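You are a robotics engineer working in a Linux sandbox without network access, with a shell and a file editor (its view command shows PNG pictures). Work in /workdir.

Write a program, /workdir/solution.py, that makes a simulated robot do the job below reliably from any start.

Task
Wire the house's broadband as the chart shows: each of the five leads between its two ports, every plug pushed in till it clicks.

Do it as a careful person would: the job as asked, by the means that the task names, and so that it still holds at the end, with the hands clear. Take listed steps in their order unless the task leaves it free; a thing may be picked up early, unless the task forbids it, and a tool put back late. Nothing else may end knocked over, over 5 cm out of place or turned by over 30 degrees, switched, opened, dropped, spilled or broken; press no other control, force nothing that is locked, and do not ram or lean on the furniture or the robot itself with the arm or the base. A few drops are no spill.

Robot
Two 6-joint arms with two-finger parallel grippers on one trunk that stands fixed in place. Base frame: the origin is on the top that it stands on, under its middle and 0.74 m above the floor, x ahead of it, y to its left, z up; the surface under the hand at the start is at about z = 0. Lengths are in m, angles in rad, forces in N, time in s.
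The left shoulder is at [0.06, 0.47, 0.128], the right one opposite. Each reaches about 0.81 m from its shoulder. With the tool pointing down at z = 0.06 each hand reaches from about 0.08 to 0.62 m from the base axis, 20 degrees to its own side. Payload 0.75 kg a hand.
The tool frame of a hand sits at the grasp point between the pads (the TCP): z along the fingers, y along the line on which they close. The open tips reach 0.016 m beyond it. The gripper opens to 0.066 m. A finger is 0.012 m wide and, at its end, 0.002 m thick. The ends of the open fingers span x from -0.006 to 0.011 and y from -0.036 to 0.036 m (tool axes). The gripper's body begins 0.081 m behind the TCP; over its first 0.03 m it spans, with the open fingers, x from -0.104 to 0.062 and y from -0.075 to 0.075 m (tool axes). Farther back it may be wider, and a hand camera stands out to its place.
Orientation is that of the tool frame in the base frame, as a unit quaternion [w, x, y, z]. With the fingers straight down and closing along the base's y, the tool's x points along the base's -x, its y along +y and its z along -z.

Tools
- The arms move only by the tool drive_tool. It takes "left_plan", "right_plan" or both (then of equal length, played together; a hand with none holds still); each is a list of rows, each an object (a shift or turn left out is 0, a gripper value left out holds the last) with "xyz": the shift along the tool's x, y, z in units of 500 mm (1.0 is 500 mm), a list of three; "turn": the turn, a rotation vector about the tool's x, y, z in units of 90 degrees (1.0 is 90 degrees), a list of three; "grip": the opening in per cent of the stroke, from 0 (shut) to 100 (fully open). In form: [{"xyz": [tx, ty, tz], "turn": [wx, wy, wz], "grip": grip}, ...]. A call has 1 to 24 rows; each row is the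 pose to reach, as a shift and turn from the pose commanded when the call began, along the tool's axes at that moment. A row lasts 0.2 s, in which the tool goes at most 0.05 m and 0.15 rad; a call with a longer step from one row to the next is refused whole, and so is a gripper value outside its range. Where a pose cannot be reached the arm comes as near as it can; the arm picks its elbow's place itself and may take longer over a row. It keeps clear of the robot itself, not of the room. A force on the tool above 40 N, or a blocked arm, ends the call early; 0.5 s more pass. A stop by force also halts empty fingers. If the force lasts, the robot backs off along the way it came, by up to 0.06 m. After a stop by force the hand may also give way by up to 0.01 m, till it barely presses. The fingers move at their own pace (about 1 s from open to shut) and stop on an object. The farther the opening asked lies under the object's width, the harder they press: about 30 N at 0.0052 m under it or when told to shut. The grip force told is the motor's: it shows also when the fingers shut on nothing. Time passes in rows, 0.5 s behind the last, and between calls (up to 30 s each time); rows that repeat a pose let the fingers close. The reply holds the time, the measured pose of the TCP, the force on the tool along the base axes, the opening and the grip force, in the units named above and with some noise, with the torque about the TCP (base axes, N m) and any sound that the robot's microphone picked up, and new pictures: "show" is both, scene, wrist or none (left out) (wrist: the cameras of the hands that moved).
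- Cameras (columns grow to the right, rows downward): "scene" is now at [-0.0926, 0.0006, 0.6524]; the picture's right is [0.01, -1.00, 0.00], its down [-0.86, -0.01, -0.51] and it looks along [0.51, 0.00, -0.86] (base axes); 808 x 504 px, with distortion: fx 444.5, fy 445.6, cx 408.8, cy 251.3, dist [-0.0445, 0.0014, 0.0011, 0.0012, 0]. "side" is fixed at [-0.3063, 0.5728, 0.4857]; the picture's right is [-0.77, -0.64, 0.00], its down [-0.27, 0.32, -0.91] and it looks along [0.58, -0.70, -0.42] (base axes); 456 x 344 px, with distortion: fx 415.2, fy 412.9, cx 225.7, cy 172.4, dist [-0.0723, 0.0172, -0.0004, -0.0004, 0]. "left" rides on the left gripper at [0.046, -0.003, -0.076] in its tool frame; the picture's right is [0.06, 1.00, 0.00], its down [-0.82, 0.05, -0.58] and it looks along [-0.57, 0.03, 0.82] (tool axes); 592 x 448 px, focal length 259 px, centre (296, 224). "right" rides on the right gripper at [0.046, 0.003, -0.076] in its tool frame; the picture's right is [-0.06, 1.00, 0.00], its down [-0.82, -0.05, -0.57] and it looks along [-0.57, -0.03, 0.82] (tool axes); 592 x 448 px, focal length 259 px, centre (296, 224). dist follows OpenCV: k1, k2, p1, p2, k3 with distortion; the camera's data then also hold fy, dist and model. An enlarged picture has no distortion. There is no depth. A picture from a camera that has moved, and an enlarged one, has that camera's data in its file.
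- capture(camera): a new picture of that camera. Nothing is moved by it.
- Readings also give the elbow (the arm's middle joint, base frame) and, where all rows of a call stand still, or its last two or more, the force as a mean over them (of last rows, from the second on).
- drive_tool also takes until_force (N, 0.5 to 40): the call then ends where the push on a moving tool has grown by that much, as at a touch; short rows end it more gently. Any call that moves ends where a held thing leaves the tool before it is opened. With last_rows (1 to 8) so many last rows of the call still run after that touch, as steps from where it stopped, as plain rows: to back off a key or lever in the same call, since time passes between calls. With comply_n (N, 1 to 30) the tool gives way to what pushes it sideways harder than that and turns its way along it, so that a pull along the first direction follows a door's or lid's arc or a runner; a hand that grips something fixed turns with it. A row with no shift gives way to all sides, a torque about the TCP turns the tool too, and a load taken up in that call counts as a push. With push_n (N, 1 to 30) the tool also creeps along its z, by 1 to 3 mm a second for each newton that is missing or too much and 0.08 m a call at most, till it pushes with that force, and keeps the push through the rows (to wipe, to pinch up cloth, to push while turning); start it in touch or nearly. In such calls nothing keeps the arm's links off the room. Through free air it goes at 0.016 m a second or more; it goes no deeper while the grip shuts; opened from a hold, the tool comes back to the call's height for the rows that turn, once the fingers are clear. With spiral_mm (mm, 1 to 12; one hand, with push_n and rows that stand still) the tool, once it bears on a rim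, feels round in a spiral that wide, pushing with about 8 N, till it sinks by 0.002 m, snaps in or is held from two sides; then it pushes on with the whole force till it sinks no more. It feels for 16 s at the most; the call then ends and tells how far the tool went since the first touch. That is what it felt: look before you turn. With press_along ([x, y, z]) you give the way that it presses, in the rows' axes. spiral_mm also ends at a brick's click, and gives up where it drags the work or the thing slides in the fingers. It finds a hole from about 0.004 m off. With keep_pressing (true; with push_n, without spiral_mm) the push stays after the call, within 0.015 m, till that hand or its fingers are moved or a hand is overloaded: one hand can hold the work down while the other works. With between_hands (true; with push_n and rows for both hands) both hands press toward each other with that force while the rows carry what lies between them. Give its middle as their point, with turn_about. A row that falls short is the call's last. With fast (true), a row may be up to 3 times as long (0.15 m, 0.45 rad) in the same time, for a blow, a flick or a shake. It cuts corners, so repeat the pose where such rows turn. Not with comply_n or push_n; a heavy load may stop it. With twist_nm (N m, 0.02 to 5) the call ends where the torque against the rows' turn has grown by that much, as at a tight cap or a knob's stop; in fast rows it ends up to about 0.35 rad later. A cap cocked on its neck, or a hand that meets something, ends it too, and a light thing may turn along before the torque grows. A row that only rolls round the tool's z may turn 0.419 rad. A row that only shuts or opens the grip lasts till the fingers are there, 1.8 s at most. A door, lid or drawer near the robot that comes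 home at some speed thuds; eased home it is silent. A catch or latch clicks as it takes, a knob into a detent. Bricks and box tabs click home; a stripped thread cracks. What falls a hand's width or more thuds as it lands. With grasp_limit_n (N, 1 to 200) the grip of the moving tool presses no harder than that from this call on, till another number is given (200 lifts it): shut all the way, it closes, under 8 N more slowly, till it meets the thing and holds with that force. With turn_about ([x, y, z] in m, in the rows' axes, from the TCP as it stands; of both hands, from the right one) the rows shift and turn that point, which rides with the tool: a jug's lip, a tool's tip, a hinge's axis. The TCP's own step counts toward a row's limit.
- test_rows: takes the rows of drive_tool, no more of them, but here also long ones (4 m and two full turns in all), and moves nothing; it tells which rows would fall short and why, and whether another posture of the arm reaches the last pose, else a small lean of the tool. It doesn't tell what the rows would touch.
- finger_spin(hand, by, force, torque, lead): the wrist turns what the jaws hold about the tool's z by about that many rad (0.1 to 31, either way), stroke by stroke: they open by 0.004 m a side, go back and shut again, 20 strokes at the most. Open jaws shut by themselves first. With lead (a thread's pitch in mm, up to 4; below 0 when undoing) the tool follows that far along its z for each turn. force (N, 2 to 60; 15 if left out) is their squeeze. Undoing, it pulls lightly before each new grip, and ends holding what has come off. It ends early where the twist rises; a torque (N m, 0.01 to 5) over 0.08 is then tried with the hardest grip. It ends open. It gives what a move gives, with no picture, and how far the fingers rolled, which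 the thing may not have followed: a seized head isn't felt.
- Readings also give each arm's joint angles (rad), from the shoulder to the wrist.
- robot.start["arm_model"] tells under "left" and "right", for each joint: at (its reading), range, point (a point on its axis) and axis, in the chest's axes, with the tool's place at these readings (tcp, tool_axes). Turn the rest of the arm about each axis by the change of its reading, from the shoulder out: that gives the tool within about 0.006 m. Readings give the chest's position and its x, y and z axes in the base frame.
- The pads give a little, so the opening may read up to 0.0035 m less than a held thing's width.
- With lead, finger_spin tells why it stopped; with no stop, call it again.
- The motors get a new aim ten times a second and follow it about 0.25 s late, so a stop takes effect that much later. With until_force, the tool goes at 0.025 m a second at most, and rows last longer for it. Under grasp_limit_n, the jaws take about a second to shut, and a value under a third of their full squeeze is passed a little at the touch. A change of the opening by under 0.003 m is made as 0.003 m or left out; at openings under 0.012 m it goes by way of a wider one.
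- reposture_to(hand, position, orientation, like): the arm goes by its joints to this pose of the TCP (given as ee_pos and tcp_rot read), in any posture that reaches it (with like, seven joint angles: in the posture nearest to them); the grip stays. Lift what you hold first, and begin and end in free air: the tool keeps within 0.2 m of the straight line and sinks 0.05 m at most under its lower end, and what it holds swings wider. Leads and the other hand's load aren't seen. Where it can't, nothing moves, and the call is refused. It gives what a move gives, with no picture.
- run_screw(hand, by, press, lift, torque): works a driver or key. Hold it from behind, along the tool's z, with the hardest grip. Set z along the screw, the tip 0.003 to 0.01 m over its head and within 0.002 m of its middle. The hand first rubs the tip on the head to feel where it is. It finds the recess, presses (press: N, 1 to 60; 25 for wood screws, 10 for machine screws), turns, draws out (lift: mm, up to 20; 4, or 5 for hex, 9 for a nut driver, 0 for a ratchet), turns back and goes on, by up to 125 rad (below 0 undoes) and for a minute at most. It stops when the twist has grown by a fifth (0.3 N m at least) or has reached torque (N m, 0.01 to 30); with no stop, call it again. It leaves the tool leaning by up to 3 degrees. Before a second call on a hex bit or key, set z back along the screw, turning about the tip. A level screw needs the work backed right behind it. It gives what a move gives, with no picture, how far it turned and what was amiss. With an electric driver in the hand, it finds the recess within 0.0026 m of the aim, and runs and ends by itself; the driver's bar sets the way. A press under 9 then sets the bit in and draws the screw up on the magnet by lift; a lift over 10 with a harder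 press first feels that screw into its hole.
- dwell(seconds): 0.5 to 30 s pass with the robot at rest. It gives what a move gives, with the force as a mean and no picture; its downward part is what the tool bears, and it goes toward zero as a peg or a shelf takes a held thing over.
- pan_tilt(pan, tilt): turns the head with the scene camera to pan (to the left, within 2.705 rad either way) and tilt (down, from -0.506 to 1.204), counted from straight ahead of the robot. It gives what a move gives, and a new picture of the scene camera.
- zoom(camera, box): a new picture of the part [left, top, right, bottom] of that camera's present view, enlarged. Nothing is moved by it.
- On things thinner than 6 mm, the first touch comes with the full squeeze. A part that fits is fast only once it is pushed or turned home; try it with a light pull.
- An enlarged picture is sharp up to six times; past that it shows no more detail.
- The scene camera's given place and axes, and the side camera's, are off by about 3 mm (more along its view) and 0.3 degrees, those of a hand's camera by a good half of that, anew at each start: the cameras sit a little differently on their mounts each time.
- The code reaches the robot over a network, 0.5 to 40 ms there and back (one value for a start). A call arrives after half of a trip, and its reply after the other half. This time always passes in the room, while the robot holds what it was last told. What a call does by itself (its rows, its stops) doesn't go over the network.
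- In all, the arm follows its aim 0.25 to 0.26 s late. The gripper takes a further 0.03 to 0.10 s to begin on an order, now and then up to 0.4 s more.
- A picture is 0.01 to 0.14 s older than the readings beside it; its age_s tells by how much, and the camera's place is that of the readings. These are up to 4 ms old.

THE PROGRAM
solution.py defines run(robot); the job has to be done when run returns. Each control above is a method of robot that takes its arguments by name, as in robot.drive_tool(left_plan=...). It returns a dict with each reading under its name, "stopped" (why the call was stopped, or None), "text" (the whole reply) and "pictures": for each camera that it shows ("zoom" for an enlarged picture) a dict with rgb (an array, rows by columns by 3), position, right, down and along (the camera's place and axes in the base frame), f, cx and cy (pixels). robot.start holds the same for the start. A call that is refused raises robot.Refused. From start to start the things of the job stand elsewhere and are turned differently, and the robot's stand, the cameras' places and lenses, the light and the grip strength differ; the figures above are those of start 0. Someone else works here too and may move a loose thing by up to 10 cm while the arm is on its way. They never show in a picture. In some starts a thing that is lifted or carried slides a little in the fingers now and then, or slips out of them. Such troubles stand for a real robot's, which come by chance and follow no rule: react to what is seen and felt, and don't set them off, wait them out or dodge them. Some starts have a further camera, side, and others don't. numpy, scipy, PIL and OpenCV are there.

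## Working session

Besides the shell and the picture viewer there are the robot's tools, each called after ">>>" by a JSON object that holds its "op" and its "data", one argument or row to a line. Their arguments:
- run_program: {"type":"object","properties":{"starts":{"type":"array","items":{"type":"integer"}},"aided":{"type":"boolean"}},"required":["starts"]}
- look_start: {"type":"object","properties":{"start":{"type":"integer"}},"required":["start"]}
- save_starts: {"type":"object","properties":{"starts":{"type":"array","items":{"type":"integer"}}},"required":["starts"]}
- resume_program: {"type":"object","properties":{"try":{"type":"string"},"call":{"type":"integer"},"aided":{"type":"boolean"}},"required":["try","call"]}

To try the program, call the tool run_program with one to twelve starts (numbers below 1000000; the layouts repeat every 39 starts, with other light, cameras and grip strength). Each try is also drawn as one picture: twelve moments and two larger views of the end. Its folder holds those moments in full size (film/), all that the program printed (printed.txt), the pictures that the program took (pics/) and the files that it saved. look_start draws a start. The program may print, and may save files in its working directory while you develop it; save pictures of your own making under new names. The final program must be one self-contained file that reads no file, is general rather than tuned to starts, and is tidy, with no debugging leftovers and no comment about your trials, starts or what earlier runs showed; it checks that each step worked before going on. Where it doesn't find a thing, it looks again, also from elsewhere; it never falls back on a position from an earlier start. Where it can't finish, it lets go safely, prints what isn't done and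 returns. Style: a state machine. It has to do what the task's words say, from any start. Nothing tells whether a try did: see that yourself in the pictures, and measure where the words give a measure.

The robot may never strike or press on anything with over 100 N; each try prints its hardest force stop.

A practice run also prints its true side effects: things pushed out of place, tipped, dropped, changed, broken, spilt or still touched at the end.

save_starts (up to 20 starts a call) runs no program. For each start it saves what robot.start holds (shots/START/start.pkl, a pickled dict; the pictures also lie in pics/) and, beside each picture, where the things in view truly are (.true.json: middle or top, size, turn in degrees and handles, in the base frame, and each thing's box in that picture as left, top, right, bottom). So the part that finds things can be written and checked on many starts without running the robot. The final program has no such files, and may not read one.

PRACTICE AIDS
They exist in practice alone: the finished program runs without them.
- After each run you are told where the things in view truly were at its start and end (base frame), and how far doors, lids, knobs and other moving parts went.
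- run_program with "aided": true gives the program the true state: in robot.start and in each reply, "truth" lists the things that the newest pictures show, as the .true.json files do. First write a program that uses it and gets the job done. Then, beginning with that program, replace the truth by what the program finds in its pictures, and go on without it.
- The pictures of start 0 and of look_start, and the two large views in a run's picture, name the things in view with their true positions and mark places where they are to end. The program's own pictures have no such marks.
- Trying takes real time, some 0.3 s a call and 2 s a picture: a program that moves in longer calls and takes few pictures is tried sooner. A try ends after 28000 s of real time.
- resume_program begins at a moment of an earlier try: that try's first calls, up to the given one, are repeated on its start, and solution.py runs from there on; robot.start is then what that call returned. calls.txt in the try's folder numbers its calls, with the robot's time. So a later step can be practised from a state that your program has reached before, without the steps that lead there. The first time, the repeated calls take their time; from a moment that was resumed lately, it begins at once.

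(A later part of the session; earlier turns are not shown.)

```bash
cd /workdir && cat src/a_geom.py src/d_survey.py
```

```text
import itertools
from contextlib import suppress
from dataclasses import dataclass

import cv2
import numpy as np
from scipy import ndimage
from scipy.optimize import linear_sum_assignment
from scipy.spatial.transform import Rotation

MM = 0.001
DEG = np.pi / 180


# ------------------------------------------------------------------ geometry

def rot(vector):
    return Rotation.from_rotvec(vector).as_matrix()


def rotvec(matrix):
    return Rotation.from_matrix(matrix).as_rotvec()


def pose(position=(0, 0, 0), turn=(0, 0, 0)):
    """A 4 x 4 pose from a position and a rotation vector or matrix."""
    T = np.eye(4)
    T[:3, :3] = turn if np.ndim(turn) == 2 else rot(turn)
    T[:3, 3] = position
    return T


def flat_pose(x, y, z, yaw):
    return pose((x, y, z), (0, 0, yaw))


def inv(T):
    return pose(-T[:3, :3].T @ T[:3, 3], T[:3, :3].T)


def move(T, points):
    return np.asarray(points) @ T[:3, :3].T + T[:3, 3]


def difference(A, B):
    """Shift and turn that take pose A to pose B, along the axes of A."""
    D = inv(A) @ B
    return np.r_[D[:3, 3], rotvec(D[:3, :3])]


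def stepped(T, step):
    return T @ pose(step[:3], step[3:])


def spread_at(T, spread):
    """The covariance of a small step in one frame, given its spreads in a frame that lies at T in it."""
    R = T[:3, :3]
    A = np.block([[R, np.cross(T[:3, 3], R.T).T], [np.zeros((3, 3)), R]]) * spread
    return A @ A.T


def heading(way):
    return np.arctan2(way[1], way[0])


def yaw_of(T):
    return heading(T[:3, 0])


def unit(v):
    return v / np.maximum(np.linalg.norm(v, axis=-1, keepdims=True), 1e-12)


def norm(v):
    return np.linalg.norm(v, axis=-1)


def grid(*axes):
    return np.stack(np.meshgrid(*axes, indexing="ij"), -1).reshape(-1, len(axes))


def blur(image, sigma):
    return cv2.GaussianBlur(np.asarray(image, np.float32), (0, 0), sigma)


def logs(rgb):
    return np.log(np.asarray(rgb, np.float32) + 5)


class View:
    """A picture without distortion, and the pose that is read for its camera."""

    def __init__(self, picture):
        self.rgb = np.asarray(picture["rgb"], np.float32)[..., :3]
        self.height, self.width = self.rgb.shape[:2]
        self.f = float(picture["f"])
        self.centre = np.array([picture["cx"], picture["cy"]], float) - 0.5
        axes = np.array([picture["right"], picture["down"], picture["along"]], float).T
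        self.T = pose(picture["position"], rot(rotvec(axes)))

    def pixels(self, points):
        """Where points, given in the camera's frame, fall in the picture."""
        return self.f * points[..., :2] / np.maximum(points[..., 2:], 1e-3) + self.centre

    def inside(self, pixels, margin=1):
        u, v = pixels[..., 0], pixels[..., 1]
        return (u >= margin) & (u <= self.width - 1 - margin) & (v >= margin) & (v <= self.height - 1 - margin)


def sample(image, pixels):
    """Bilinear samples of an image at an array of (column, row) places."""
    flat = np.asarray(pixels, np.float32).reshape(-1, 2)
    padded = np.zeros((-(-len(flat) // 1024) * 1024, 2), np.float32)
    padded[:len(flat)] = flat
    out = cv2.remap(image, padded.reshape(-1, 1024, 2), None, cv2.INTER_LINEAR, borderMode=cv2.BORDER_REPLICATE)
    return out.reshape((-1,) + image.shape[2:])[:len(flat)].reshape(pixels.shape[:-1] + image.shape[2:])


# -------------------------------------------------------------- edge fitting

class Edges:
    """Points on a model's edges: place, direction, the side that counts as outward, the step in
    brightness expected that way (0: any change of colour), how far to search at most, and a tag."""

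    def __init__(self):
        self.parts = []

    def line(self, start, end, outward, count, step=0, reach=1.0, tag=0):
        start, end = np.array(start, float), np.array(end, float)
        places = start + (end - start) * ((np.arange(count) + 0.5) / count)[:, None]
        self.parts.append(np.c_[places, np.tile(np.r_[unit(end - start), outward, step, reach, tag], (count, 1))])

    def table(self):
        return np.vstack(self.parts) if self.parts else np.zeros((0, 12))


def find_edges(view, T, table, reach, hidden=None):
    """Looks across each model edge for the picture's edge. Gives the image normals, the places found,
    which points could be looked at and which of them showed an edge."""
    points = move(T, table[:, :3])
    pixels = view.pixels(points)
    along = unit(view.pixels(move(T, table[:, :3] + 1e-4 * table[:, 3:6])) - pixels)
    normal = along[:, ::-1] * [1, -1]
    outward = view.pixels(move(T, table[:, :3] + 1e-4 * table[:, 6:9])) - pixels
    normal *= np.where((normal * outward).sum(1) < 0, -1, 1)[:, None]
    limit = np.maximum(np.minimum(reach, table[:, 10]) * view.f / points[:, 2].clip(0.02), 1.6)
    half = int(min(limit.max(), 40)) + 3
    offsets = np.arange(-half, half + 1.0)
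    lines = pixels[:, None] + offsets[:, None] * normal[:, None]
    profile = sum(sample(view.rgb, lines + k * along[:, None]) for k in (-1.2, 0, 1.2)) / 3
    slope = ndimage.gaussian_filter1d(profile, 0.8, axis=1, order=1)
    strength = np.where(table[:, 9:10] == 0, norm(slope) / np.sqrt(3), slope.mean(2) * table[:, 9:10])
    peak = np.zeros(strength.shape, bool)
    peak[:, 1:-1] = (strength[:, 1:-1] >= strength[:, :-2]) & (strength[:, 1:-1] > strength[:, 2:])
    peak &= (np.abs(offsets) <= limit[:, None]) & (strength > 1.5)
    merit = np.where(peak, np.sqrt(strength.clip(0)) * np.exp(-0.7 * (offsets / limit[:, None]) ** 2), 0)
    best = merit.argmax(1).clip(1, len(offsets) - 2)
    rows = np.arange(len(table))
    a, b, c = (strength[rows, best + k] for k in (-1, 0, 1))
    shift = offsets[best] + (0.5 * (a - c) / np.minimum(a - 2 * b + c, -1e-6)).clip(-1, 1)
    visible = view.inside(pixels, 3) & (points[:, 2] > 0.02)
    if hidden is not None:
        visible &= sample(hidden, pixels) < 0.5
    return normal, pixels + shift[:, None] * normal, visible, visible & (merit[rows, best] > 0)


class Fit:
    """A model's pose in the camera's frame, and how well the picture bears it out."""

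    def __init__(self, T, table, visible, agree, information):
        self.T, self.table, self.visible, self.agree, self.information = T, table, visible, agree, information

    def share(self, *tags):
        """The share of the visible edge points, of these tags or of all, that lie on edges."""
        chosen = self.visible & (np.isin(self.table[:, 11], tags) if tags else True)
        return (self.agree & chosen).sum() / max(chosen.sum(), 6)

    def count(self, *tags):
        return int((self.agree & np.isin(self.table[:, 11], tags)).sum())


def fit_edges(view, T, model, prior, reaches, hidden=None):
    """Moves the pose T (model to camera) till the edges of model(T) lie on the picture's.
    prior is (pose, spread or covariance of its six coordinates); reaches are search widths in m."""
    mean, spread = prior
    belief = np.linalg.inv(spread) if np.ndim(spread) == 2 else np.diag(1 / np.square(spread))
    for reach in reaches:
        table = model(T)
        normal, found, visible, seen = find_edges(view, T, table, reach, hidden)
        tolerance = max(0.4 * reach * view.f / max(T[2, 3], 0.03), 0.7)
        for _ in range(4):
            points = move(T, table[:, :3])
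            error = ((found - view.pixels(points)) * normal).sum(1)
            pull = np.c_[normal, -(normal * points[:, :2]).sum(1) / points[:, 2]] * view.f / points[:, 2:]
            pull = pull @ T[:3, :3]
            J = np.c_[pull, np.cross(table[:, :3], pull)]
            weight = seen / (1 + (error / tolerance) ** 2) ** 2 / (2 * tolerance) ** 2
            information = J.T @ (J * weight[:, None])
            T = stepped(T, np.linalg.solve(information + belief, J.T @ (weight * error) + belief @ difference(T, mean)))
    error = ((found - view.pixels(move(T, table[:, :3]))) * normal).sum(1)
    return Fit(T, table, visible, seen & (np.abs(error) < 1.5 * tolerance), information)


# ------------------------------------------------- what the head camera shows

BOARD_FRONT = 0.02                # how far the wooden base stands out before the ports
LEAD_LENGTH, CORD_STEP = 0.45, 0.005
MAST = np.array([-0.06, 0])
TABLE = (-0.06, 0.62, -0.56, 0.56)  # the part of the top that is searched: x from, x to, y from, y to


class Head:
    def __init__(self, robot):
        self.robot, self.view, self.angles = robot, None, None

    def turn(self, pan, tilt):
        if (pan, tilt) != self.angles:
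            self.view, self.angles = View(self.robot.pan_tilt(pan=pan, tilt=tilt)["pictures"]["scene"]), (pan, tilt)

    def zoom(self, points):
        """An enlarged picture that holds these points."""
        pixels = self.view.pixels(move(inv(self.view.T), points))
        size = np.array([self.view.width, self.view.height])
        half = size / 2 * np.clip((np.ptp(pixels, axis=0) / size).max(), 1 / 6, 1)
        middle = ((pixels.min(0) + pixels.max(0)) / 2).clip(half, size - half)
        box = np.r_[middle - half, middle + half].round().astype(int).tolist()
        return View(self.robot.zoom(camera="scene", box=box)["pictures"]["zoom"])


@dataclass
class Plug:
    colour: str
    T: np.ndarray
    score: float


class Survey:
    """The table as some pictures show it: where each lead's colour lies, and the loose plugs."""

    def __init__(self, views, board):
        self.xs, self.ys = np.arange(*TABLE[:2], MM), np.arange(*TABLE[2:], MM)
        self.places = grid(self.xs, self.ys, [LYING_HEIGHT]).reshape(len(self.xs), len(self.ys), 3)
        on_board = move(inv(board), self.places)
        beside = (on_board[..., 1] < BOARD_ENDS[0]) | (on_board[..., 1] > BOARD_ENDS[1])
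        self.before = -on_board[..., 0]
        self.low = ((self.before - 0.03) / 0.08).clip(0.2, 1)  # how near to the table a wired cord hangs
        searched = ((self.before > -0.025) | beside) & (norm(self.places[..., :2] - MAST) > 0.11)
        self.open = searched & ((self.before > BOARD_FRONT) | beside)
        margins = []
        for view in views:
            pixels = view.pixels(move(inv(view.T), self.places))
            margins.append(np.minimum(pixels, [view.width - 1, view.height - 1] - pixels).min(2))
        self.source = np.where(searched & (np.max(margins, 0) > 1), np.argmax(margins, 0), -1)
        self.white = np.median(np.concatenate([
            sample(view.rgb, view.pixels(move(inv(view.T), self.places[self.open & (self.source == k)][::17])))
            for k, view in enumerate(views)]), 0)
        self.tones = [Tones(view, self.white, 0.75) for view in views]
        image = np.zeros(self.places.shape, np.float32)
        for k, tones in enumerate(self.tones):
            image[self.source == k] = tones.at(inv(tones.view.T), self.places[self.source == k])[0]
        self.maps = {colour: likeness(image, colour) for colour in HUES}
        self.maps["grey"] *= 1 - ndimage.maximum_filter(self.maps["blue"], 7)  # a blue cord's rim looks grey
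        self.plugs = {colour: self.find_plugs(colour) for colour in HUES}

    def find_plugs(self, colour):
        """The plugs of a colour, the clearest first."""
        thick = blur(self.maps[colour], 3.5)
        peaks = np.argwhere((thick > 0.55) & (thick == ndimage.maximum_filter(thick, 21)) & (self.source >= 0))
        taken, found = [], []
        for i, j in sorted(peaks.tolist(), key=lambda at: (not self.open[at[0], at[1]], -thick[at[0], at[1]])):
            place, tones = self.places[i, j], self.tones[self.source[i, j]]
            if len(taken) == 18 or any(norm(place - other) < 10 * MM for other in taken):
                continue
            taken.append(place)
            to_camera = inv(tones.view.T)
            poses = [to_camera @ pose(place, (0, 0, yaw)) @ pose(-BOOT.mean(0)) for yaw in np.arange(0, 360, 12) * DEG]
            near = grid(np.arange(-12, 13, 2), np.arange(-12, 13, 2), [0])
            near = near[thick[(i + near[:, 0]).clip(0, len(self.xs) - 1), (j + near[:, 1]).clip(0, len(self.ys) - 1)] > 0.45]
            score, T = best_poses(tones, poses, near * MM @ to_camera[:3, :3].T, colour, 1)[0]
            if score > 0.4:
                poses = [T @ pose(turn=(0, 0, yaw)) for yaw in np.arange(-9, 10, 3) * DEG]
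                near = grid(np.arange(-3, 3.1, 0.75), np.arange(-3, 3.1, 0.75), [0])
                score, T = best_poses(tones, poses, near * MM @ to_camera[:3, :3].T, colour, 1)[0]
                found.append(Plug(colour, tones.view.T @ T, score))
        plugs = []
        for plug in sorted(found, key=lambda plug: -plug.score):
            middle = move(plug.T, BOOT.mean(0))
            if plug.score > 0.55 and all(norm(move(other.T, BOOT.mean(0)) - middle) > 12 * MM for other in plugs):
                plugs.append(plug)
        return plugs

    def at(self, image, points):
        """A map's values at places on the table."""
        return sample(np.asarray(image, np.float32), (points[..., 1::-1] - [self.ys[0], self.xs[0]]) / MM)

    def follow(self, colour, start, way):
        """The course of a cord from a place and heading on, across the gaps where it is hidden."""
        cord, turns = blur(self.maps[colour], 1.2), np.linspace(-0.36, 0.36, 7)
        courses, headings, scores = start[None, None, :2], np.array([way]), np.zeros(1)
        best = (0.0, courses[0])
        for _ in range(int(LEAD_LENGTH / CORD_STEP)):
            headings = (headings[:, None] + turns).ravel()
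            ends = np.repeat(courses[:, -1], len(turns), 0) + CORD_STEP * np.c_[np.cos(headings), np.sin(headings)]
            scores = (scores[:, None] - 2 * turns ** 2).ravel() + self.at(cord, ends) - 0.25
            order = np.argsort(-scores)
            cells = np.c_[ends / (2 * MM), headings / 0.15][order].round()
            kept = order[np.sort(np.unique(cells, axis=0, return_index=True)[1])[:200]]
            courses = np.concatenate([courses[kept // len(turns)], ends[kept, None]], 1)
            headings, scores = headings[kept], scores[kept]
            best = max(best, (scores[0], courses[0]), key=lambda entry: entry[0])
        return best[1]

    def whole_course(self, colour):
        """The course of a cord from end to end, for when neither of its plugs shows."""
        cord = blur(self.maps[colour], 1.2) * self.open
        start = self.places[np.unravel_index(cord.argmax(), cord.shape)]
        part = max((self.follow(colour, start, way) for way in np.arange(0, 360, 45) * DEG), key=len)
        return self.follow(colour, part[-1], heading(part[-min(4, len(part))] - part[-1]))

    def hidden_by(self, upper, lower, course):
        """The points on the lower lead's course at which the upper one shows in its stead."""
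        points = np.linspace(course, np.r_[course[1:], course[-1:]], 5, endpoint=False, axis=1)
        shown = (self.at(self.maps[upper], points) - self.at(self.maps[lower], points)).clip(0).sum(1)
        return np.flatnonzero(shown > 0.7)

    def hanging(self, colour):
        """The map of a lead that hangs from its ports, as it would show from straight above."""
        eye = self.tones[0].view.T[:3, 3]
        height = np.interp(self.before, [0.04, 0.1, 0.19], [PORT_HEIGHT, 0.038, LYING_HEIGHT])
        return self.at(self.maps[colour], eye + (self.places - eye) * ((eye[2] - LYING_HEIGHT) / (eye[2] - height))[..., None])

    def shows_plug(self, colour, T):
        """How much of a boot of this colour shows at a pose: up to 1, and 1 where it is out of sight."""
        points = move(T, grid(np.arange(-22, -5, 2), [-4, 0, 4], [6]) * MM)
        seen = [tones.at(inv(tones.view.T), points) for tones in self.tones]
        return max((likeness(tones, colour).mean() for tones, usable in seen if usable.all()), default=1)
```

```bash
cd /workdir && cat src/e_arm.py src/c_plug.py
```

```text
# ------------------------------------------------------------------- the arms

JOINTS = [0, 1, 3, 4, 5, 6]                                   # the six that move, of the seven that are read
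SAG = np.array([0, 24, 17.7, 70, 46, 0]) * 1e-3               # how far a joint gives to its load (rad)
FRICTION = np.array([2.5, 1.9, 8, 3, 3.2, 2.6]) * 1e-3        # how far it trails its aim (rad),
LOADED_FRICTION = np.array([0, 15.6, 0, 0, 0, 0]) * 1e-3      # and how much farther under its load
STIFFNESS = np.array([60, 300, 350, 75, 140, 10])             # N m per rad
MOST_GIVE = 0.069                                             # how far the tool's aim may lie beyond it
HAND_MIDDLE = np.array([-0.008, 0, -0.11])                    # where the hand's weight acts, tool frame
OPEN = 0.066
FINGER_TIP = np.array([[8.5, 0, 16], [-1.5, 0, 16]]) * MM     # the corners of a finger's end, tool frame
# Points on the half-open fingers and on the gripper's body, tool frame.
HAND = np.array([(x, side * y, z) for z in range(16, -82, -6) for side in (-1, 1)
                 for x in np.linspace(-4.3 + 0.17 * z, 10.1 - 0.1 * z, 3)
                 for y in np.linspace(13, 13 + np.interp(z, [-81, -30, 16], [45, 38, 2]), 7)]
                + grid(range(-104, 63, 15), range(-75, 76, 15), [-81]).tolist()) * MM


class Trouble(Exception):
    """A step did not work."""


class Stopped(Trouble):
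    """The robot ended a move early."""


def tool_turn(lean):
    """The tool's axes with the fingers down and leaning forward by this angle."""
    return rot((0, -lean, 0)) @ np.diag([-1.0, 1.0, -1.0])


def above(T, height):
    return pose((0, 0, height)) @ T


def behind_tool(T, distance):
    return T @ pose((0, 0, -distance))


def line(start, end, pace):
    """The poses after start on the straight way to end, at most pace apart."""
    step = difference(start, end)
    rows = int(max(1, np.ceil(norm(step[:3]) / pace), np.ceil(norm(step[3:]) / min(0.14, 4.5 * pace))))
    return [stepped(start, step * k / rows) for k in range(1, rows + 1)]


def finger_edges(width):
    """The outline of the fingers' ends, as the hand's camera sees it."""
    edges, y = Edges(), width / 2 / MM + 0.15
    for s in (-1, 1):
        scale = np.array([1, s, 1]) * MM
        edges.line(scale * [7.5, y, 16], scale * [-0.5, y, 16], (0, -s, 0), 10, 1)
        edges.line(scale * [-1.8, y, 14], scale * [-5.25, y, -6], (-1, 0, 0), 12, 1)
        edges.line(scale * [8.7, y + 3.6, 14], scale * [10.1, y + 14.8, 0], (1, 0, 0), 12, 1)
    return edges.table()


class Chain:
    """The kinematics of an arm."""

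    def __init__(self, model, chest):
        self.at = np.array(model["at"])[JOINTS]
        self.limits = np.array(model["range"])[JOINTS]
        self.points = move(chest, np.array(model["point"])[JOINTS])
        self.axes = unit(np.array(model["axis"])[JOINTS]) @ chest[:3, :3].T
        self.tool = chest @ pose(model["tcp"], rotvec(np.array(model["tool_axes"]).T))
        self.wrist = move(inv(self.tool), self.points[4])
        self.span = norm(np.diff(self.points[[1, 2, 4]], axis=0)).sum()

    def forward(self, q):
        """The tool's pose, the joints' axes and a point on each."""
        T, axes, points = np.eye(4), [], []
        for turn, axis, point in zip(rot(self.axes * (q - self.at)[:, None]), self.axes, self.points):
            axes.append(T[:3, :3] @ axis)
            points.append(move(T, point))
            T = T @ pose(point - turn @ point, turn)
        return T @ self.tool, np.array(axes), np.array(points)

    def inverse(self, T, q):
        """The joint angles for a pose, found from q on, or None."""
        for _ in range(40):
            now, axes, points = self.forward(q)
            error = np.r_[T[:3, 3] - now[:3, 3], rotvec(T[:3, :3] @ now[:3, :3].T)]
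            if norm(error) < 1e-5:
                return q
            J = np.c_[np.cross(axes, now[:3, 3] - points), axes].T
            step = np.linalg.solve(J.T @ J + 1e-4 * np.eye(6), J.T @ error)
            q = (q + step * min(1, 0.4 / norm(step))).clip(*self.limits.T)
        return None

    def lead(self, q, way, push=None):
        """How far the motors must aim beyond q for the joints to get there, each turning its way (-1 to 1).
        push is a point in the tool's frame and the force that it is to press with."""
        tool, axes, points = self.forward(q)
        elbow, wrist, hand = (np.cross(axes, place - points)[:, 2] for place in (points[2], points[4], move(tool, HAND_MIDDLE)))
        load = 0.5 * elbow * (np.arange(6) < 2) + 0.5 * wrist + hand
        torque = 0 if push is None else np.cross(axes, move(tool, push[0]) - points) @ push[1]
        return SAG * load + way * (FRICTION + LOADED_FRICTION * np.abs(load)) + torque / STIFFNESS

    def ease(self, T):
        """From 0 to 1: how far a pose lies from a stretched arm, a straight wrist, the joints' ends and the mast."""
        wrist = move(T, self.wrist)
        stretch = (self.span - norm(wrist - self.points[1]) - 0.006) / 0.03
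        mast = (norm(wrist[:2] - MAST) - 0.15) / 0.04
        if min(stretch, mast) <= 0:
            return 0.0
        q = self.inverse(T, self.at)
        if q is None:
            return 0.0
        ends = (np.abs(q[:, None] - self.limits).min() - 0.08) / 0.2
        return float(np.clip(min(stretch, mast, ends, (q[4] - 0.08) / 0.3), 0, 1))


class Arm:
    """One arm. Poses passed in and out are true ones: the readings, corrected by what the hand's camera has seen."""

    def __init__(self, robot, side):
        self.robot, self.side = robot, side
        self.sign = 1 if side == "left" else -1
        start = robot.start
        self.chain = Chain(start["arm_model"][side], pose(start["chest position"], np.array(start["chest axes"]).T))
        self.offset, self.twist, self.clicked = np.zeros(3), np.eye(3), False
        self.note(start)
        self.aim, self.aim_lost = self.read, True
        self.wide = View(start["pictures"][side])
        self.mount = self.camera = inv(self.read) @ self.wide.T
        self.white = None

    def note(self, reply):
        side = self.side
        w, x, y, z = reply[side + "_tcp_rot"]
        self.reply = reply
        self.clicked |= any(line.startswith("heard") and "snap" in line for line in reply["text"].splitlines())
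        self.read = pose(reply[side + "_ee_pos"], Rotation.from_quat([x, y, z, w]).as_matrix())
        self.force = np.array(reply[side + "_wrist_force"], float)
        self.width = reply[side + "_gripper_width"]
        self.q = np.array(reply[side + "_joint angles"])[JOINTS]

    def true(self, T):
        return pose(T[:3, 3] + self.offset, T[:3, :3] @ self.twist)

    def as_read(self, T):
        return pose(T[:3, 3] - self.offset, T[:3, :3] @ self.twist.T)

    @property
    def tool(self):
        return self.true(self.read)

    def correct(self, view, truly):
        """Takes note that the camera truly was at this pose when it took the picture."""
        read, tool = self.as_read(view.T @ inv(self.camera)), truly @ inv(self.camera)
        self.offset, self.twist = tool[:3, 3] - read[:3, 3], rot(rotvec(read[:3, :3].T @ tool[:3, :3]))

    def ease(self, *poses):
        least = 1.0
        for T in poses:
            least = least and min(least, self.chain.ease(self.as_read(T)))
        return least

    def drive(self, aims, opening=None):
        """Sends the motors through these aims (as read)."""
        aims = [aim for a, b in zip([self.aim] + aims, aims) for aim in line(a, b, 0.048)]
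        for first in range(0, len(aims), 24):
            rows = []
            for aim in aims[first:first + 24]:
                step = difference(self.aim, aim)
                rows.append({"xyz": (step[:3] / 0.5).tolist(), "turn": (step[3:] / (np.pi / 2)).tolist()})
                if opening is not None:
                    rows[-1]["grip"] = float(np.clip(100 * opening / OPEN, 0, 100))
            self.note(self.robot.drive_tool(**{self.side + "_plan": rows}))
            self.aim = aim
            if self.reply["stopped"]:
                self.aim_lost = True
                trace("stopped", self.reply["stopped"])
                raise Stopped(f"the {self.side} arm {self.reply['stopped']}")

    def go(self, *targets, pace=0.03, opening=None, push=None):
        """Moves in straight lines through the targets, with the motors' aims making up for sag and friction."""
        if self.aim_lost:
            self.relax()
        aims, start, q = [], self.read, self.q
        for target in map(self.as_read, targets):
            places = [start] + line(start, target, pace)
            postures = []
            for place in places:
                q = self.chain.inverse(place, q)
                if q is None:
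                    raise Trouble(f"the {self.side} arm does not reach that far")
                postures.append(q)
            ways = (np.diff(postures, axis=0) * len(places) / 0.002).clip(-1, 1)
            aims += [self.chain.forward(q + self.chain.lead(q, way, push))[0] for q, way in zip(postures, [0.8 * ways[0], *ways])]
            start = target
        self.drive(aims + aims[-1:], opening)

    def settle(self, target, tolerance, **options):
        """Goes to a pose; where something holds the tool off it, aims a little beyond. Gives what it is still off by."""
        beyond = np.zeros(3)
        for _ in range(3):
            self.go(pose(beyond) @ target, **options)
            error = (self.tool - target)[:3, 3]
            if norm(error) < tolerance:
                break
            beyond = (beyond - 0.8 * error).clip(np.array([-6, -6, -3]) * MM, 6 * MM)
        return error

    def relax(self):
        """Takes all push off the tool where it stands. After this the motors' aim is known again."""
        q = self.chain.inverse(self.read, self.q)
        q = self.q if q is None else q
        like = np.zeros(7)
        like[JOINTS] = q + self.chain.lead(q, 0)
        aim = self.chain.forward(like[JOINTS])[0]
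        self.note(self.robot.reposture_to(hand=self.side, position=aim[:3, 3].tolist(), like=like.tolist(),
                                          orientation=np.roll(Rotation.from_matrix(aim[:3, :3]).as_quat(), 1).tolist()))
        self.aim, self.aim_lost = aim, False

    def grip(self, opening):
        self.drive([self.aim], opening)

    def press(self, targets, point, force):
        """Moves slowly through the targets while a point, given in the tool's frame, presses with this force,
        or with as much of it as the soft joints allow."""
        rest, loaded = (self.chain.forward(self.q + self.chain.lead(self.q, 0, push))[0] for push in (None, (point, force)))
        self.go(*targets, pace=3 * MM, push=(point, force * MOST_GIVE / max(norm((loaded - rest)[:3, 3]), MOST_GIVE)))

    def park(self):
        """Goes up and aside, out of the head camera's view of the table."""
        self.go(pose((0.24, self.sign * 0.45, 0.22), tool_turn(0)), opening=OPEN)
        self.aim_lost = True  # the other arm's calls may set this one's aim anew

    def look(self, at, zoom):
        """A picture of the hand's camera, enlarged about a point, with the mask of what the fingers hide."""
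        size = np.array([self.wide.width, self.wide.height])
        half = size / (2 * zoom)
        middle = self.wide.pixels(move(inv(self.tool @ self.camera), at)).clip(half, size - half)
        box = np.r_[middle - half, middle + half].round().astype(int).tolist()
        view = View(self.robot.zoom(camera=self.side, box=box)["pictures"]["zoom"])
        view.T = self.true(view.T @ inv(self.mount)) @ self.camera
        hidden = np.zeros((view.height, view.width), np.uint8)
        inner = self.width / 2 / MM + 0.2
        finger = np.array([[9, inner, 16.3], [-1.8, inner, 16.3], [-16.5, inner, -70], [-16.5, inner + 200, -70],
                           [15, inner + 47, -40]]) * MM
        for s in (-1, 1):
            corners = view.pixels(move(inv(self.camera), finger * [1, s, 1]))
            cv2.fillPoly(hidden, [corners.round().astype(np.int32)], 1)
        return view, hidden.astype(np.float32)

    def find_fingers(self):
        """Finds how the camera sits on the hand, from where it sees the open fingers; tells whether it could."""
        view, _ = self.look(move(self.tool, FINGER_TIP[1]), 1.8)
        table, given = finger_edges(self.width), inv(self.mount)
        fit = fit_edges(view, given, lambda _: table, (given, np.full(6, 0.003)), np.array([7, 5, 3, 2, 1.5, 1]) * MM)
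        trace("fingers", self.side, fit.share(), difference(given, fit.T), view=view, fits=[fit])
        if fit.share() > 0.75:
            self.camera = inv(fit.T)
        return fit.share() > 0.75


# ------------------------------------------------------------------ the plugs
# A plug's frame: origin in the middle of the boot's front face, x to the tip, z on the contacts' side.

NOSE = np.array([[-2, -5.9, -4], [13, 5.9, 4]]) * MM
BOOT = np.array([[-24, -7, -6], [0, 7, 6]]) * MM
TAIL = np.array([[-60, -3.5, -3.5], [-24, 3.5, 3.5]]) * MM
TIP = pose((NOSE[1, 0], 0, 0))
CONTACTS = np.array([10.25, 0, 4.05]) * MM
CONTACT_YS = (np.arange(8) - 3.5) * 1.03 * MM
LYING_HEIGHT, CORD_RADIUS = BOOT[1, 2], 2.1 * MM
GRASPED = np.array([-10, 0, 0]) * MM  # where the fingers take it
BOOT_SIDE, BOOT_FRONT, BOOT_BACK, NOSE_SIDE, NOSE_TIP, SLEEVE, CONTACT_SIDE, CONTACT_END = range(8)

# Hues as log(red / green) and log(blue / green), less those of the table top.
HUES = {"grey": (-0.06, 0.13), "blue": (-0.45, 0.62), "green": (-0.60, -0.39),
        "yellow": (0.13, -1.05), "red": (1.0, 0.03)}


def hue_of(tones):
    return tones[..., [0, 2]] - tones[..., 1:2]


def likeness(tones, colour):
    """From 0 to 1: how much these tones (logs less the table's) look like a lead's colour."""
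    aim = np.array(HUES[colour], np.float32)
    size, hue = norm(aim), hue_of(tones)
    part = hue @ aim / size ** 2
    off = np.abs(hue @ (aim[::-1] * [1, -1]).astype(np.float32)) / size
    like = ((part - (0.5 if colour == "yellow" else 0.25)) / 0.3).clip(0, 1) * (2 - off / (0.05 + 0.13 * size)).clip(0, 1)
    if colour == "grey":
        like *= (3.2 - part).clip(0, 1) * ((tones[..., 1] + 1.3) / 0.3).clip(0, 1)
    return like


def behind(eye, points, box):
    """Which points this box hides from the eye."""
    rays = eye - points + 1e-9
    a, b = (box[0] - points) / rays, (box[1] - points) / rays
    leave = np.maximum(a, b).min(1)
    return (leave > np.minimum(a, b).max(1)) & (leave > 0.002)


def outline_box(edges, eye, box, radius, tags):
    """Adds the outline of a box with rounded edges; tags are for its long, front and back edges."""
    middle, half = box.mean(0), (box[1] - box[0]) / 2 - radius
    for axis, signs in itertools.product(range(3), itertools.product((-1, 1), repeat=2)):
        corner, along = np.insert(signs, axis, 0), np.eye(3)[axis]
        place = middle + corner * half
        outward = unit(np.cross(along, eye - place))
        outward *= np.sign(outward @ corner)
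        tag = tags[0] if axis == 0 else tags[1] if corner[0] > 0 else tags[2]
        if tag is not None and (outward * corner >= 0).all():
            place, span = place + radius * outward, 0.9 * half[axis] * along
            edges.line(place - span, place + span, outward, 14 if axis == 0 else 9, tag=tag)


def plug_edges(T, contacts=False):
    """The edges that a plug shows to a camera when its pose to the camera is T."""
    eye, edges = inv(T)[:3, 3], Edges()
    outline_box(edges, eye, BOOT, 1.7 * MM, (BOOT_SIDE, BOOT_FRONT, BOOT_BACK))
    outline_box(edges, eye, NOSE, 0.4 * MM, (NOSE_SIDE, NOSE_TIP, None))
    across = unit(np.cross([1, 0, 0], eye))
    for s in (-across, across):
        edges.line([-26 * MM, 0, 0] + 4.5 * MM * s, [-33 * MM, 0, 0] + 3.2 * MM * s, s, 6, tag=SLEEVE)
    if contacts:
        x, _, z = CONTACTS
        for y, s in itertools.product(CONTACT_YS, (-1, 1)):
            side, end = y + s * 0.335 * MM, x + s * 2.2 * MM
            edges.line((x - 1.5 * MM, side, z), (x + 1.5 * MM, side, z), (0, s, 0), 2, 1, 0.35 * MM, CONTACT_SIDE)
            edges.line((end, y - 1e-5, z), (end, y + 1e-5, z), (s, 0, 0), 1, 1, 0.6 * MM, CONTACT_END)
    table = edges.table()
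    points, on_boot = table[:, :3], table[:, 11] <= BOOT_BACK
    hidden = np.where(on_boot, behind(eye, points, NOSE.clip([0, -1, -1], 1)) | behind(eye, points, TAIL),
                      behind(eye, points, BOOT + [[-0.4 * MM], [0.4 * MM]]))
    return table[~hidden]


class Tones:
    """A picture as tones relative to the table top, smoothed to suit things at this distance."""

    def __init__(self, view, white, distance, hidden=None):
        self.view, self.hidden = view, hidden
        self.image = logs(blur(view.rgb, max(0.6, 0.35 * MM * view.f / distance))) - logs(white)

    def at(self, T, points, shifts=None):
        """Tones at a model's points, for each shift (camera's axes) if given, and whether they are in sight."""
        points = move(T, points).astype(np.float32)
        if shifts is not None:
            points = points + shifts.astype(np.float32)[:, None]
        pixels = self.view.pixels(points).astype(np.float32)
        usable = self.view.inside(pixels)
        if self.hidden is not None:
            usable &= sample(self.hidden, pixels) < 0.5
        return sample(self.image, pixels), usable


def plug_scores(tones, T, shifts, colour, gap=1.3 * MM):
    """How well a plug of this colour shows at pose T, moved by each of the shifts: up to 1."""
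    table = plug_edges(T)[::2]
    tag = table[:, 11]
    inner, usable = tones.at(T, table[:, :3] - gap * table[:, 6:9], shifts)
    outer, _ = tones.at(T, table[:, :3] + gap * table[:, 6:9], shifts)
    on_nose = np.isin(tag, (NOSE_SIDE, NOSE_TIP))
    fits = np.where(on_nose, np.maximum(likeness(inner, "grey"), 0.5 * (tag == NOSE_TIP)), likeness(inner, colour))
    step = inner - outer
    contrast = (norm(hue_of(step)) / np.where(on_nose, 0.12, 0.6 * norm(np.array(HUES[colour]))))
    contrast = np.maximum(contrast, np.abs(step[..., 1]) / (0.3 if colour == "grey" else 0.8)).clip(0, 1)
    score = (fits * (0.25 + 0.75 * contrast) * usable).mean(1)
    nose, _ = tones.at(T, grid([3.5 * MM, 6.5 * MM], [-2.5 * MM, 2.5 * MM], [3 * MM]), shifts)
    boot, _ = tones.at(T, grid(np.array([-20, -12, -4]) * MM, [-3.5 * MM, 3.5 * MM], [5 * MM]), shifts)
    paler = ((nose[..., 2].mean(1) - np.median(boot[..., 2], 1)) / (0.1 if colour == "blue" else 0.25)).clip(0, 1)
    return 0.6 * score + 0.2 * likeness(boot, colour).mean(1) + 0.2 * likeness(nose, "grey").mean(1) * paler


def find_contacts(view, T, reach, scales):
    """Moves a plug's pose onto the stripes of its contacts: by up to reach along and across the plug,
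    and nearer or farther by these scales. Gives that pose and the match, up to 1."""
    step, tones, best = 0.1 * MM, logs(view.rgb[..., 2]), (T, -1.0)
    xs, ys = np.arange(-36, 28) * step, np.arange(-54, 55) * step
    stripes = np.abs(ys[:, None] - CONTACT_YS).min(1) < 0.335 * MM
    pattern = -blur(np.outer(np.abs(xs) < 2.2 * MM, stripes), 1.5)
    along, across = (int(distance / step) for distance in reach)
    xs, ys = np.arange(-36 - along, 28 + along) * step, np.arange(-54 - across, 55 + across) * step
    for scale in scales:
        P = pose(move(T, CONTACTS) * (scale - 1)) @ T
        plane = sample(tones, view.pixels(move(P, CONTACTS + grid(xs, ys, [0])))).reshape(len(xs), len(ys))
        match = cv2.matchTemplate(plane - blur(plane, 8), pattern - blur(pattern, 8), cv2.TM_CCOEFF_NORMED)
        i, j = np.unravel_index(match.argmax(), match.shape)
        if match[i, j] > best[1]:
            best = P @ pose(((i - along) * step, (j - across) * step, 0)), float(match[i, j])
    return best


def best_poses(tones, poses, shifts, colour, count):
    """The best few (score, pose) among the poses moved by the shifts, no two of them alike."""
    found = []
    for T in poses:
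        scores = plug_scores(tones, T, shifts, colour)
        found.append((float(scores.max()), pose(shifts[scores.argmax()]) @ T))
    kept = []
    for score, T in sorted(found, key=lambda entry: -entry[0]):
        if all(norm(difference(T, other) * [1, 1, 1, 0.02, 0.02, 0.02]) > 2.5 * MM for _, other in kept):
            kept.append((score, T))
    return kept[:count]


def fit_plug(tones, T, spread, reach, scales, pitches, yaws):
    """Refines a plug's pose in a close picture; spread tells how far each coordinate may be off.
    It starts from where the contacts show, at each of these pitches and yaws (degrees) till the edges fit well.
    Gives the fit, and whether the contacts show."""
    view, prior = tones.view, (T, np.array(spread, float))
    anchored, match = find_contacts(view, T, reach, scales)
    if match < 0.55:
        return fit_edges(view, T, plug_edges, prior, np.array([1.8, 1.3, 0.9, 0.6]) * MM, tones.hidden), False
    best = None
    for pitch, yaw in sorted(grid(pitches, yaws).tolist(), key=lambda angles: norm(np.array(angles))):
        start = anchored @ pose(CONTACTS, (0, pitch * DEG, yaw * DEG)) @ pose(-CONTACTS)
        fit = fit_edges(view, start, lambda P: plug_edges(P, True), prior, np.array([1.2, 0.8, 0.6, 0.4, 0.3]) * MM, tones.hidden)
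        merit = fit.share() + 0.3 * fit.share(BOOT_SIDE, BOOT_FRONT) - 0.2 * difference(T, fit.T)[4] ** 2
        if best is None or merit > best[0]:
            best = merit, fit
        if merit > 1.2:
            break
    return best[1], True


def find_lying(tones, T, colour, reach, roll):
    """Finds a plug on the table, within reach of the pose T and rolled by this angle.
    Gives its score, its fit and whether the contacts show."""
    across = np.arange(-reach, reach + MM, 1.3 * MM)
    shifts = grid(across, across, np.array([-0.3, 0, 0.3]) * reach) @ T[:3, :3].T
    poses = [T @ pose(turn=(0, 0, yaw)) @ pose(turn=(roll, 0, 0)) for yaw in np.arange(-15, 16, 5) * DEG]
    score, T = best_poses(tones, poses, shifts, colour, 1)[0]
    spread = [5 * MM] * 3 + [5 * DEG, 5 * DEG, 6 * DEG]
    return score, *fit_plug(tones, T, spread, (4 * MM, 3 * MM), np.linspace(0.92, 1.08, 5), [-8, 0, 8], [-4, 0, 4])


def find_held(tones, T, colour):
    """Finds a plug between the fingers, where it may have slid and tipped from the pose T."""
    spread = [6 * MM, 2 * MM, 5 * MM, 1 * DEG, 10 * DEG, 1 * DEG]
    return fit_plug(tones, T, spread, (16 * MM, 2.5 * MM), np.linspace(0.88, 1.12, 7), range(-24, 25, 6), [0])


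def find_cord(tones, T, colour, reach):
    """Finds a cord that runs along the x of the pose T, within reach to the side; its width tells its distance.
    Gives its score and pose."""
    offsets, found = np.arange(-reach, reach, 0.5 * MM), []
    for yaw in np.arange(-30, 31, 5) * DEG:
        P, shifts = T @ pose(GRASPED, (0, 0, yaw)) @ pose(-GRASPED), offsets[:, None] * T[:3, 1]
        strips = (tones.at(P, grid(np.arange(-22, 4, 2), ys, [0]) * MM, shifts) for ys in ([-1.5, 0, 1.5], [-5, 5]))
        on, beside = ((likeness(strip, colour) * usable).mean(1) for strip, usable in strips)
        scores = ndimage.gaussian_filter1d(on - 0.4 * beside, 2) - 0.1 * (offsets / reach) ** 2 - 0.2 * yaw ** 2
        found.append((scores.max(), pose(shifts[scores.argmax()]) @ P))
    score, T = max(found, key=lambda entry: entry[0])
    for search in (2.2 * MM, 1.5 * MM):
        edges, across = Edges(), unit(np.cross([1, 0, 0], inv(T)[:3, 3]))
        for s in (-across, across):
            edges.line(2 * GRASPED + CORD_RADIUS * s, CORD_RADIUS * s, s, 20)
        table = edges.table()
        normal, sides, _, seen = find_edges(tones.view, T, table, search, tones.hidden)
        both = seen[:20] & seen[20:]
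        if both.sum() < 8:
            return 0, T
        expected, shown = (np.median(((pixels[20:] - pixels[:20]) * normal[20:]).sum(1)[both])
                           for pixels in (tones.view.pixels(move(T, table[:, :3])), sides))
        T = pose(move(T, GRASPED) * (np.clip(expected / shown, 0.8, 1.2) - 1)) @ T
    return score, T


def plug_mask(view, T):
    """What a plug at this pose hides in a picture."""
    mask = np.zeros((view.height, view.width), np.uint8)
    for box in (NOSE, BOOT):
        corners = view.pixels(move(T, grid(*(box + [[-0.3 * MM], [0.3 * MM]]).T)))
        cv2.fillConvexPoly(mask, cv2.convexHull(corners.round().astype(np.int32)), 1)
    return mask.astype(np.float32)
```

```bash
cd /workdir && cat dev/tr.py dev/sum.py dev/sv2.py dev/hp.py dev/sub.py dev/build.py dev/rs.py dev/t7.py; python3 dev/build.py tr.py; wc -l solution.py
```

```text
import pickle,time,re
np.set_printoptions(precision=2,suppress=True,linewidth=250)
LOG=open('log.txt','w');NS=[0];NOW=[0.]
def _f(a):
    if isinstance(a,np.ndarray) and a.shape==(6,): return '['+' '.join('%.1f'%v for v in np.r_[a[:3]*1000,a[3:]/DEG])+']'
    if isinstance(a,(float,np.floating)): return '%.3g'%a
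    return str(a)
def trace(tag,*a,view=None,fits=(),survey=None,steps=(),**k):
    s=''
    if tag=='nudge':
        print('      %.1f nudge'%NOW[0],*['['+' '.join('%.1f'%v for v in x*1000)+']' for x in a],file=LOG,flush=True);return
    if view is not None:
        im=np.ascontiguousarray(view.rgb[...,::-1].astype(np.uint8))
        for fit in fits:
            px=view.pixels(move(fit.T,fit.table[:,:3]))
            for p,v,g in zip(px,fit.visible,fit.agree):
                if abs(p).max()<5000: cv2.circle(im,(int(p[0]*8),int(p[1]*8)),8,(0,255,0) if g else (255,0,255) if v else (255,128,0),-1,cv2.LINE_AA,3)
        NS[0]+=1;s='s%03d'%NS[0];cv2.imwrite('%s_%s.jpg'%(s,tag),im,[1,80])
    if survey is not None:
        im=np.zeros(survey.places.shape,np.float32)
        for j,t in enumerate(survey.tones):
            m=sample(t.view.rgb,t.view.pixels(move(inv(t.view.T),survey.places)))
            use=(survey.source==j)|((survey.source<0)&t.view.inside(t.view.pixels(move(inv(t.view.T),survey.places))))
            im[use]=m[use]
        im=np.ascontiguousarray(im[::-1,::-1,::-1].astype(np.uint8))
        P=lambda p:(int((survey.ys[-1]-p[1])*1000),int((survey.xs[-1]-p[0])*1000))
        for c,ps in survey.plugs.items():
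            for p in ps:
                cv2.line(im,P(move(p.T,[.013,0,0])),P(move(p.T,[.03,0,0])),(255,0,255),1);cv2.putText(im,'%d'%(p.score*100),P(move(p.T,[.04,0,0])),0,.35,(0,0,0),1)
        for t in steps[:14]:
            if t.behind: cv2.circle(im,P(t.spot[:3,3]),2,(255,255,255),-1)
        NS[0]+=1;s='s%03d'%NS[0];cv2.imwrite('%s_%s.jpg'%(s,tag),im[90:,60:-60],[1,85])
        a=[' | '.join('%s>%s %s%d %.1f'%(t.end.colour[:4],t.end.port,t.errand,t.behind*1000,t.cost) for t in steps[:12])]
    print(('' if tag in('state','step','trouble') else '   ')+'%.1f'%NOW[0],tag,*map(_f,a),s,file=LOG,flush=True)
_note=Arm.note
def _n(self,reply):
    _note(self,reply);NOW[0]=reply['time_s']
    for l in reply['text'].split('\n'):
        if not re.match(r'(left_|right_|time_s|chest|head p|left joints|right joints|stops so|stopped in|$)',l) and NOW[0]>0: trace('text',l[:200])
Arm.note=_n
_go=Arm.go
def _g(self,*t,**k):
    q0=self.q;r=_go(self,*t,**k);c=self.chain
    q=c.inverse(self.read,self.q);qt=c.inverse(self.as_read(t[-1]),self.q);qa=c.inverse(self.aim,self.q)
    if q is not None and qt is not None and qa is not None:
        F=lambda x:'['+' '.join('%.0f'%v for v in x*1000)+']'
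        print('      %.1f go'%NOW[0],self.side[0],'moved',F(q-q0),'err',F(q-qt),'lead',F(qa-q),'tcp',F((self.tool-t[-1])[:3,3]),'q',np.round(q,2),file=LOG,flush=True)
    return r
Arm.go=_g

def _dump(name):
    f=globals()[name]
    def g(tones,*a):
        v=tones.view
        pickle.dump(dict(name=name,png=cv2.imencode('.png',v.rgb.astype(np.uint8))[1],f=v.f,centre=v.centre,T=v.T,hidden=None if tones.hidden is None else cv2.imencode('.png',tones.hidden.astype(np.uint8))[1],white=WH[0],args=a),open('s%03d.pkl'%(NS[0]+1),'wb'))
        return f(tones,*a)
    globals()[name]=g
WH=[0];_ti=Tones.__init__
def _t(self,view,white,*a): WH[0]=white;_ti(self,view,white,*a)
Tones.__init__=_t
for n in ('find_lying','find_held','find_cord'): _dump(n)
_ns=Planner.next_step
def _x(self,table):
    pickle.dump(dict(views=[dict(png=cv2.imencode('.png',t.view.rgb.astype(np.uint8))[1],f=t.view.f,centre=t.view.centre,T=t.view.T) for t in table.tones],board=self.board,chart=self.chart,wired=self.wired,tried=self.tried,cal=[(a.offset,a.twist) for a in self.arms]),open('s%03d.pkl'%(NS[0]+1),'wb'))
    return _ns(self,table)
Planner.next_step=_x
import sys,glob,re,os,collections
for run in sorted(glob.glob(f'/workdir/runs/{sys.argv[1]}_*'),key=lambda r:int(r.split('start')[-1])):
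    L=open(run+'/log.txt').read().split('\n');out=[];cur=None
    for l in L:
        m=re.match(r'([\d.]+) step (\w+) (.*) (left|right) (\w+) ?(\S*)',l)
        if m: cur=[f"{float(m[1]):.0f}:{m[2][:3]}>{m[3].replace(' ','').replace('ROOM','R').replace('LAN','L')}{m[4][0]}"+('*%s%d'%(m[5],1000*float(m[6] or 0)) if m[5] not in('False','wire') else '')];out.append(cur)
        elif cur is None:
            if 'trouble' in l: out.append([l])
        elif 'state roll_over' in l: cur.append('ROLL')
        elif ' try [' in l: cur.append('t')
        elif re.search(r' in [\d.]+ \[',l): cur.append('i')
        elif ' push ' in l: cur.append('p')
        elif ' relaxed ' in l and 'True' in l: cur.append('P')
        elif 'trouble' in l: cur.append('!'+l.split()[2]+':'+l.split()[-1])
        elif 'stopped stopped' in l and 'sank' not in l: cur.append('S')
    n=sum('P' in c for c in out)
    print(run.split('_')[-1],n,'of',len(out),'|',' '.join(c[0]+'='+''.join(c[1:]) for c in out if len(sys.argv)>2 or not re.fullmatch('ti+p*P',''.join(c[1:]))))
import sys,cv2,re
sys.path.insert(0,'/workdir/dev')
from mont import mont
ims=[];labs=[]
for arg in sys.argv[2:]:
    st,sel=arg.split(':');run=f'{sys.argv[1]}_start{st}';L=open(f'/workdir/runs/{run}/log.txt').read().split('\n');S=[]
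    for i,l in enumerate(L):
        if re.match(r'\s+[\d.]+ survey',l):
            n=l.split()[-1];m=re.match(r'[\d.]+ step (\w+) (.*) (left|right) (\w+) ?(\S*)',L[i+1])
            S.append((f'/workdir/runs/{run}/{n}_survey.jpg',f"{st}:{len(S)} {float(l.split()[0]):.0f}s "+(f"{m[1]}>{m[2]} {m[3][0]} {m[4]} {m[5]}" if m else '')))
    for k in eval('['+sel+']'):
        if -len(S)<=k<len(S): ims.append(cv2.imread(S[k][0])[20:,110:-40]);labs.append(S[k][1])
cols=2 if len(ims)<=4 else 3
cv2.imwrite('/workdir/dev/v/m.png',mont(ims,cols,min(.8,1560/cols/ims[0].shape[1]),labs))
# hand pictures of a run between times: hp.py RUN_startS t0 t1 [...]
import sys,cv2,re,glob
sys.path.insert(0,'/workdir/dev')
from mont import mont
ims=[];labs=[];a=sys.argv[1:]
for run,t0,t1 in zip(a[::3],a[1::3],a[2::3]):
    for l in open(f'/workdir/runs/{run}/log.txt'):
        m=re.match(r'\s+([\d.]+) (plug|cord|held|sight) .* (s\d+)\s*$',l)
        if m and float(t0)<=float(m[1])<=float(t1):
            ims.append(cv2.imread(f'/workdir/runs/{run}/{m[3]}_{m[2]}.jpg'));labs.append(run.split('start')[1]+' '+' '.join(l.split()[:4]))
cv2.imwrite('/workdir/dev/v/m.png',mont(ims,4 if len(ims)>6 else 3,.6,labs))
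def sub(f,a,b):
    f={'a':'a_geom','b':'b_board','c':'c_plug','s':'d_survey','e':'e_arm','j':'f_job','p':'f_plan','g':'g_job'}.get(f,f)
    f=f if '/' in f else f'/workdir/src/{f}.py'
    s=open(f).read();assert s.count(a)==1,(f,a,s.count(a));open(f,'w').write(s.replace(a,b))
def rep(f,start,end,new):
    f={'a':'a_geom','b':'b_board','c':'c_plug','s':'d_survey','e':'e_arm','p':'f_plan','g':'g_job'}.get(f,f);f=f'/workdir/src/{f}.py'
    s=open(f).read();assert s.count(start)==1,(start,s.count(start));a=s.index(start);b=s.index(end,a+len(start)) if end else len(s);open(f,'w').write(s[:a]+new+s[b:])
import sys,glob,re
final='--final' in sys.argv
parts=[open(f).read() for f in sorted(glob.glob('/workdir/src/*.py'))]
extra=[open('/workdir/dev/'+f).read() for f in sys.argv[1:] if f[0]!='-']
s=''.join(parts)
if final:
    s=''.join(l for l in s.splitlines(True) if not l.strip().startswith('trace('))
    assert 'trace' not in s
elif not any('def trace' in e for e in extra): s+='\n\ndef trace(*a,**k): pass\n'
s+=''.join('\n\n'+e for e in extra)
compile(s,'solution.py','exec')
open('/workdir/solution.py','w').write(s)
import pickle,os,types
np.set_printoptions(precision=1,suppress=True,linewidth=200)
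def trace(*a,**k): pass
def resume(robot,side=None):
    s=dict(robot.start)
    side=side or min(('left','right'),key=lambda k:s[k+'_gripper_width'])
    s['arm_model']=MODEL;s['pictures']=robot.capture(camera=side)['pictures']
    arm=Arm(types.SimpleNamespace(start=s),side);arm.robot=robot
    return arm
MODEL={'left': {'at': [1.07163, 0.45396, 0.0, 0.7491, -0.00017, 1.95774, 1.06605], 'range': [[-3.05433, 3.05433], [-1.81514, 1.22173], [0.0, 0.0], [0.03491, 3.10669], [-3.05433, 3.05433], [-1.8326, 2.19911], [-3.05433, 3.05433]], 'point': [[0.06, 0.47, -0.048], [0.06, 0.47, 0.0], [0.06, 0.47, 0.0], [0.1486, 0.3075, 0.2435], [0.2379, 0.1437, 0.3155], [0.2826, 0.0618, 0.3514], [0.2817, 0.0635, 0.2467]], 'axis': [[0.0, 0.0, -1.0], [0.878, 0.4787, 0.0], [0.0, 0.0, 0.0], [0.878, 0.4787, 0.0], [-0.4467, 0.8192, -0.3596], [0.8779, 0.4788, 0.0002], [0.009, -0.0168, 0.9998]], 'slides': [False, False, False, False, False, False, False], 'tcp': [0.2809, 0.0651, 0.1517], 'tool_axes': [[-1.0, 0.0046, 0.0083], [0.0048, 0.9998, 0.0168], [-0.0082, 0.0168, -0.9998]]}, 'right': {'at': [0.68399, 0.02566, 0.0, 1.43204, -0.00017, 1.6989, 0.6805], 'range': [[-3.05433, 3.05433], [-1.81514, 1.22173], [0.0, 0.0], [0.03491, 3.10669], [-3.05433, 3.05433], [-1.8326, 2.19911], [-3.05433, 3.05433]], 'point': [[0.06, -0.47, -0.048], [0.06, -0.47, 0.0], [0.06, -0.47, 0.0], [0.1121, -0.4275, 0.2984], [0.2661, -0.3019, 0.321], [0.3431, -0.2391, 0.3322], [0.3419, -0.2402, 0.2275]], 'axis': [[0.0, 0.0, 1.0], [-0.6319, 0.775, 0.0], [0.0, 0.0, 0.0], [-0.6319, 0.775, 0.0], [0.7701, 0.6279, 0.1127], [-0.6319, 0.775, -0.0002], [-0.0116, -0.0097, -0.9999]], 'slides': [False, False, False, False, False, False, False], 'tcp': [0.3409, -0.2411, 0.1325], 'tool_axes': [[-0.9999, -0.0027, 0.0108], [-0.0028, 1.0, -0.0097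], [-0.0108, -0.0097, -0.9999]]}}
def run(robot):
    arm=resume(robot);tip=inv(grasp_pose(30*DEG))@TIP;p=tip[:3,3];T0=arm.tool;X=np.array([1.,0,0]);c=arm.chain
    def err(): return np.r_[(move(arm.tool,p)-move(T0,p))*1000,rotvec(arm.tool[:3,:3]@T0[:3,:3].T)/DEG]
    def at(x,y=0,z=0): return pose(np.array([x,y,z])*MM)@T0
    def tq():
        tool,ax,pt=c.forward(arm.q);return np.cross(ax,tool[:3,3]-pt)@arm.force+ax@np.array(arm.reply[arm.side+'_wrist_torque'])
    def give(): return round(norm((arm.aim-arm.read)[:3,3])*1000)
    for f in (0,2,5,8):
        arm.go(at(max(err()[0]+3,5)),pace=0.0015,push=(p,f*X))
    print('pre',err(),arm.force,give())
    x=err()[0]+.7
    for y in (0,1,2,3,2,1,0,-1,-2,-3,-4,-5,-4,-3,-2,-1,0):
        arm.go(at(x,y),pace=0.0015,push=(p,11*X));print(y,err()[:3],arm.force,tq()[:3],give(),arm.clicked)
    try:
      for f,r in ((13,1.5),(15,1.5),(15,2.5),(16,2.5),(16,3.5)):
        x=err()[0]+.7
        arm.go(*[at(x,r*np.sin(a),.6*r*np.cos(a)) for a in np.arange(0,360,45)*DEG],at(x),pace=0.003,push=(p,f*X));print(f,r,err(),arm.force,tq()[:3],give(),arm.clicked)
        if arm.clicked: break
    except Stopped as e: print(f,r,str(e)[13:70],err(),arm.clicked)
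    arm.relax();print(err())
1739 solution.py
```

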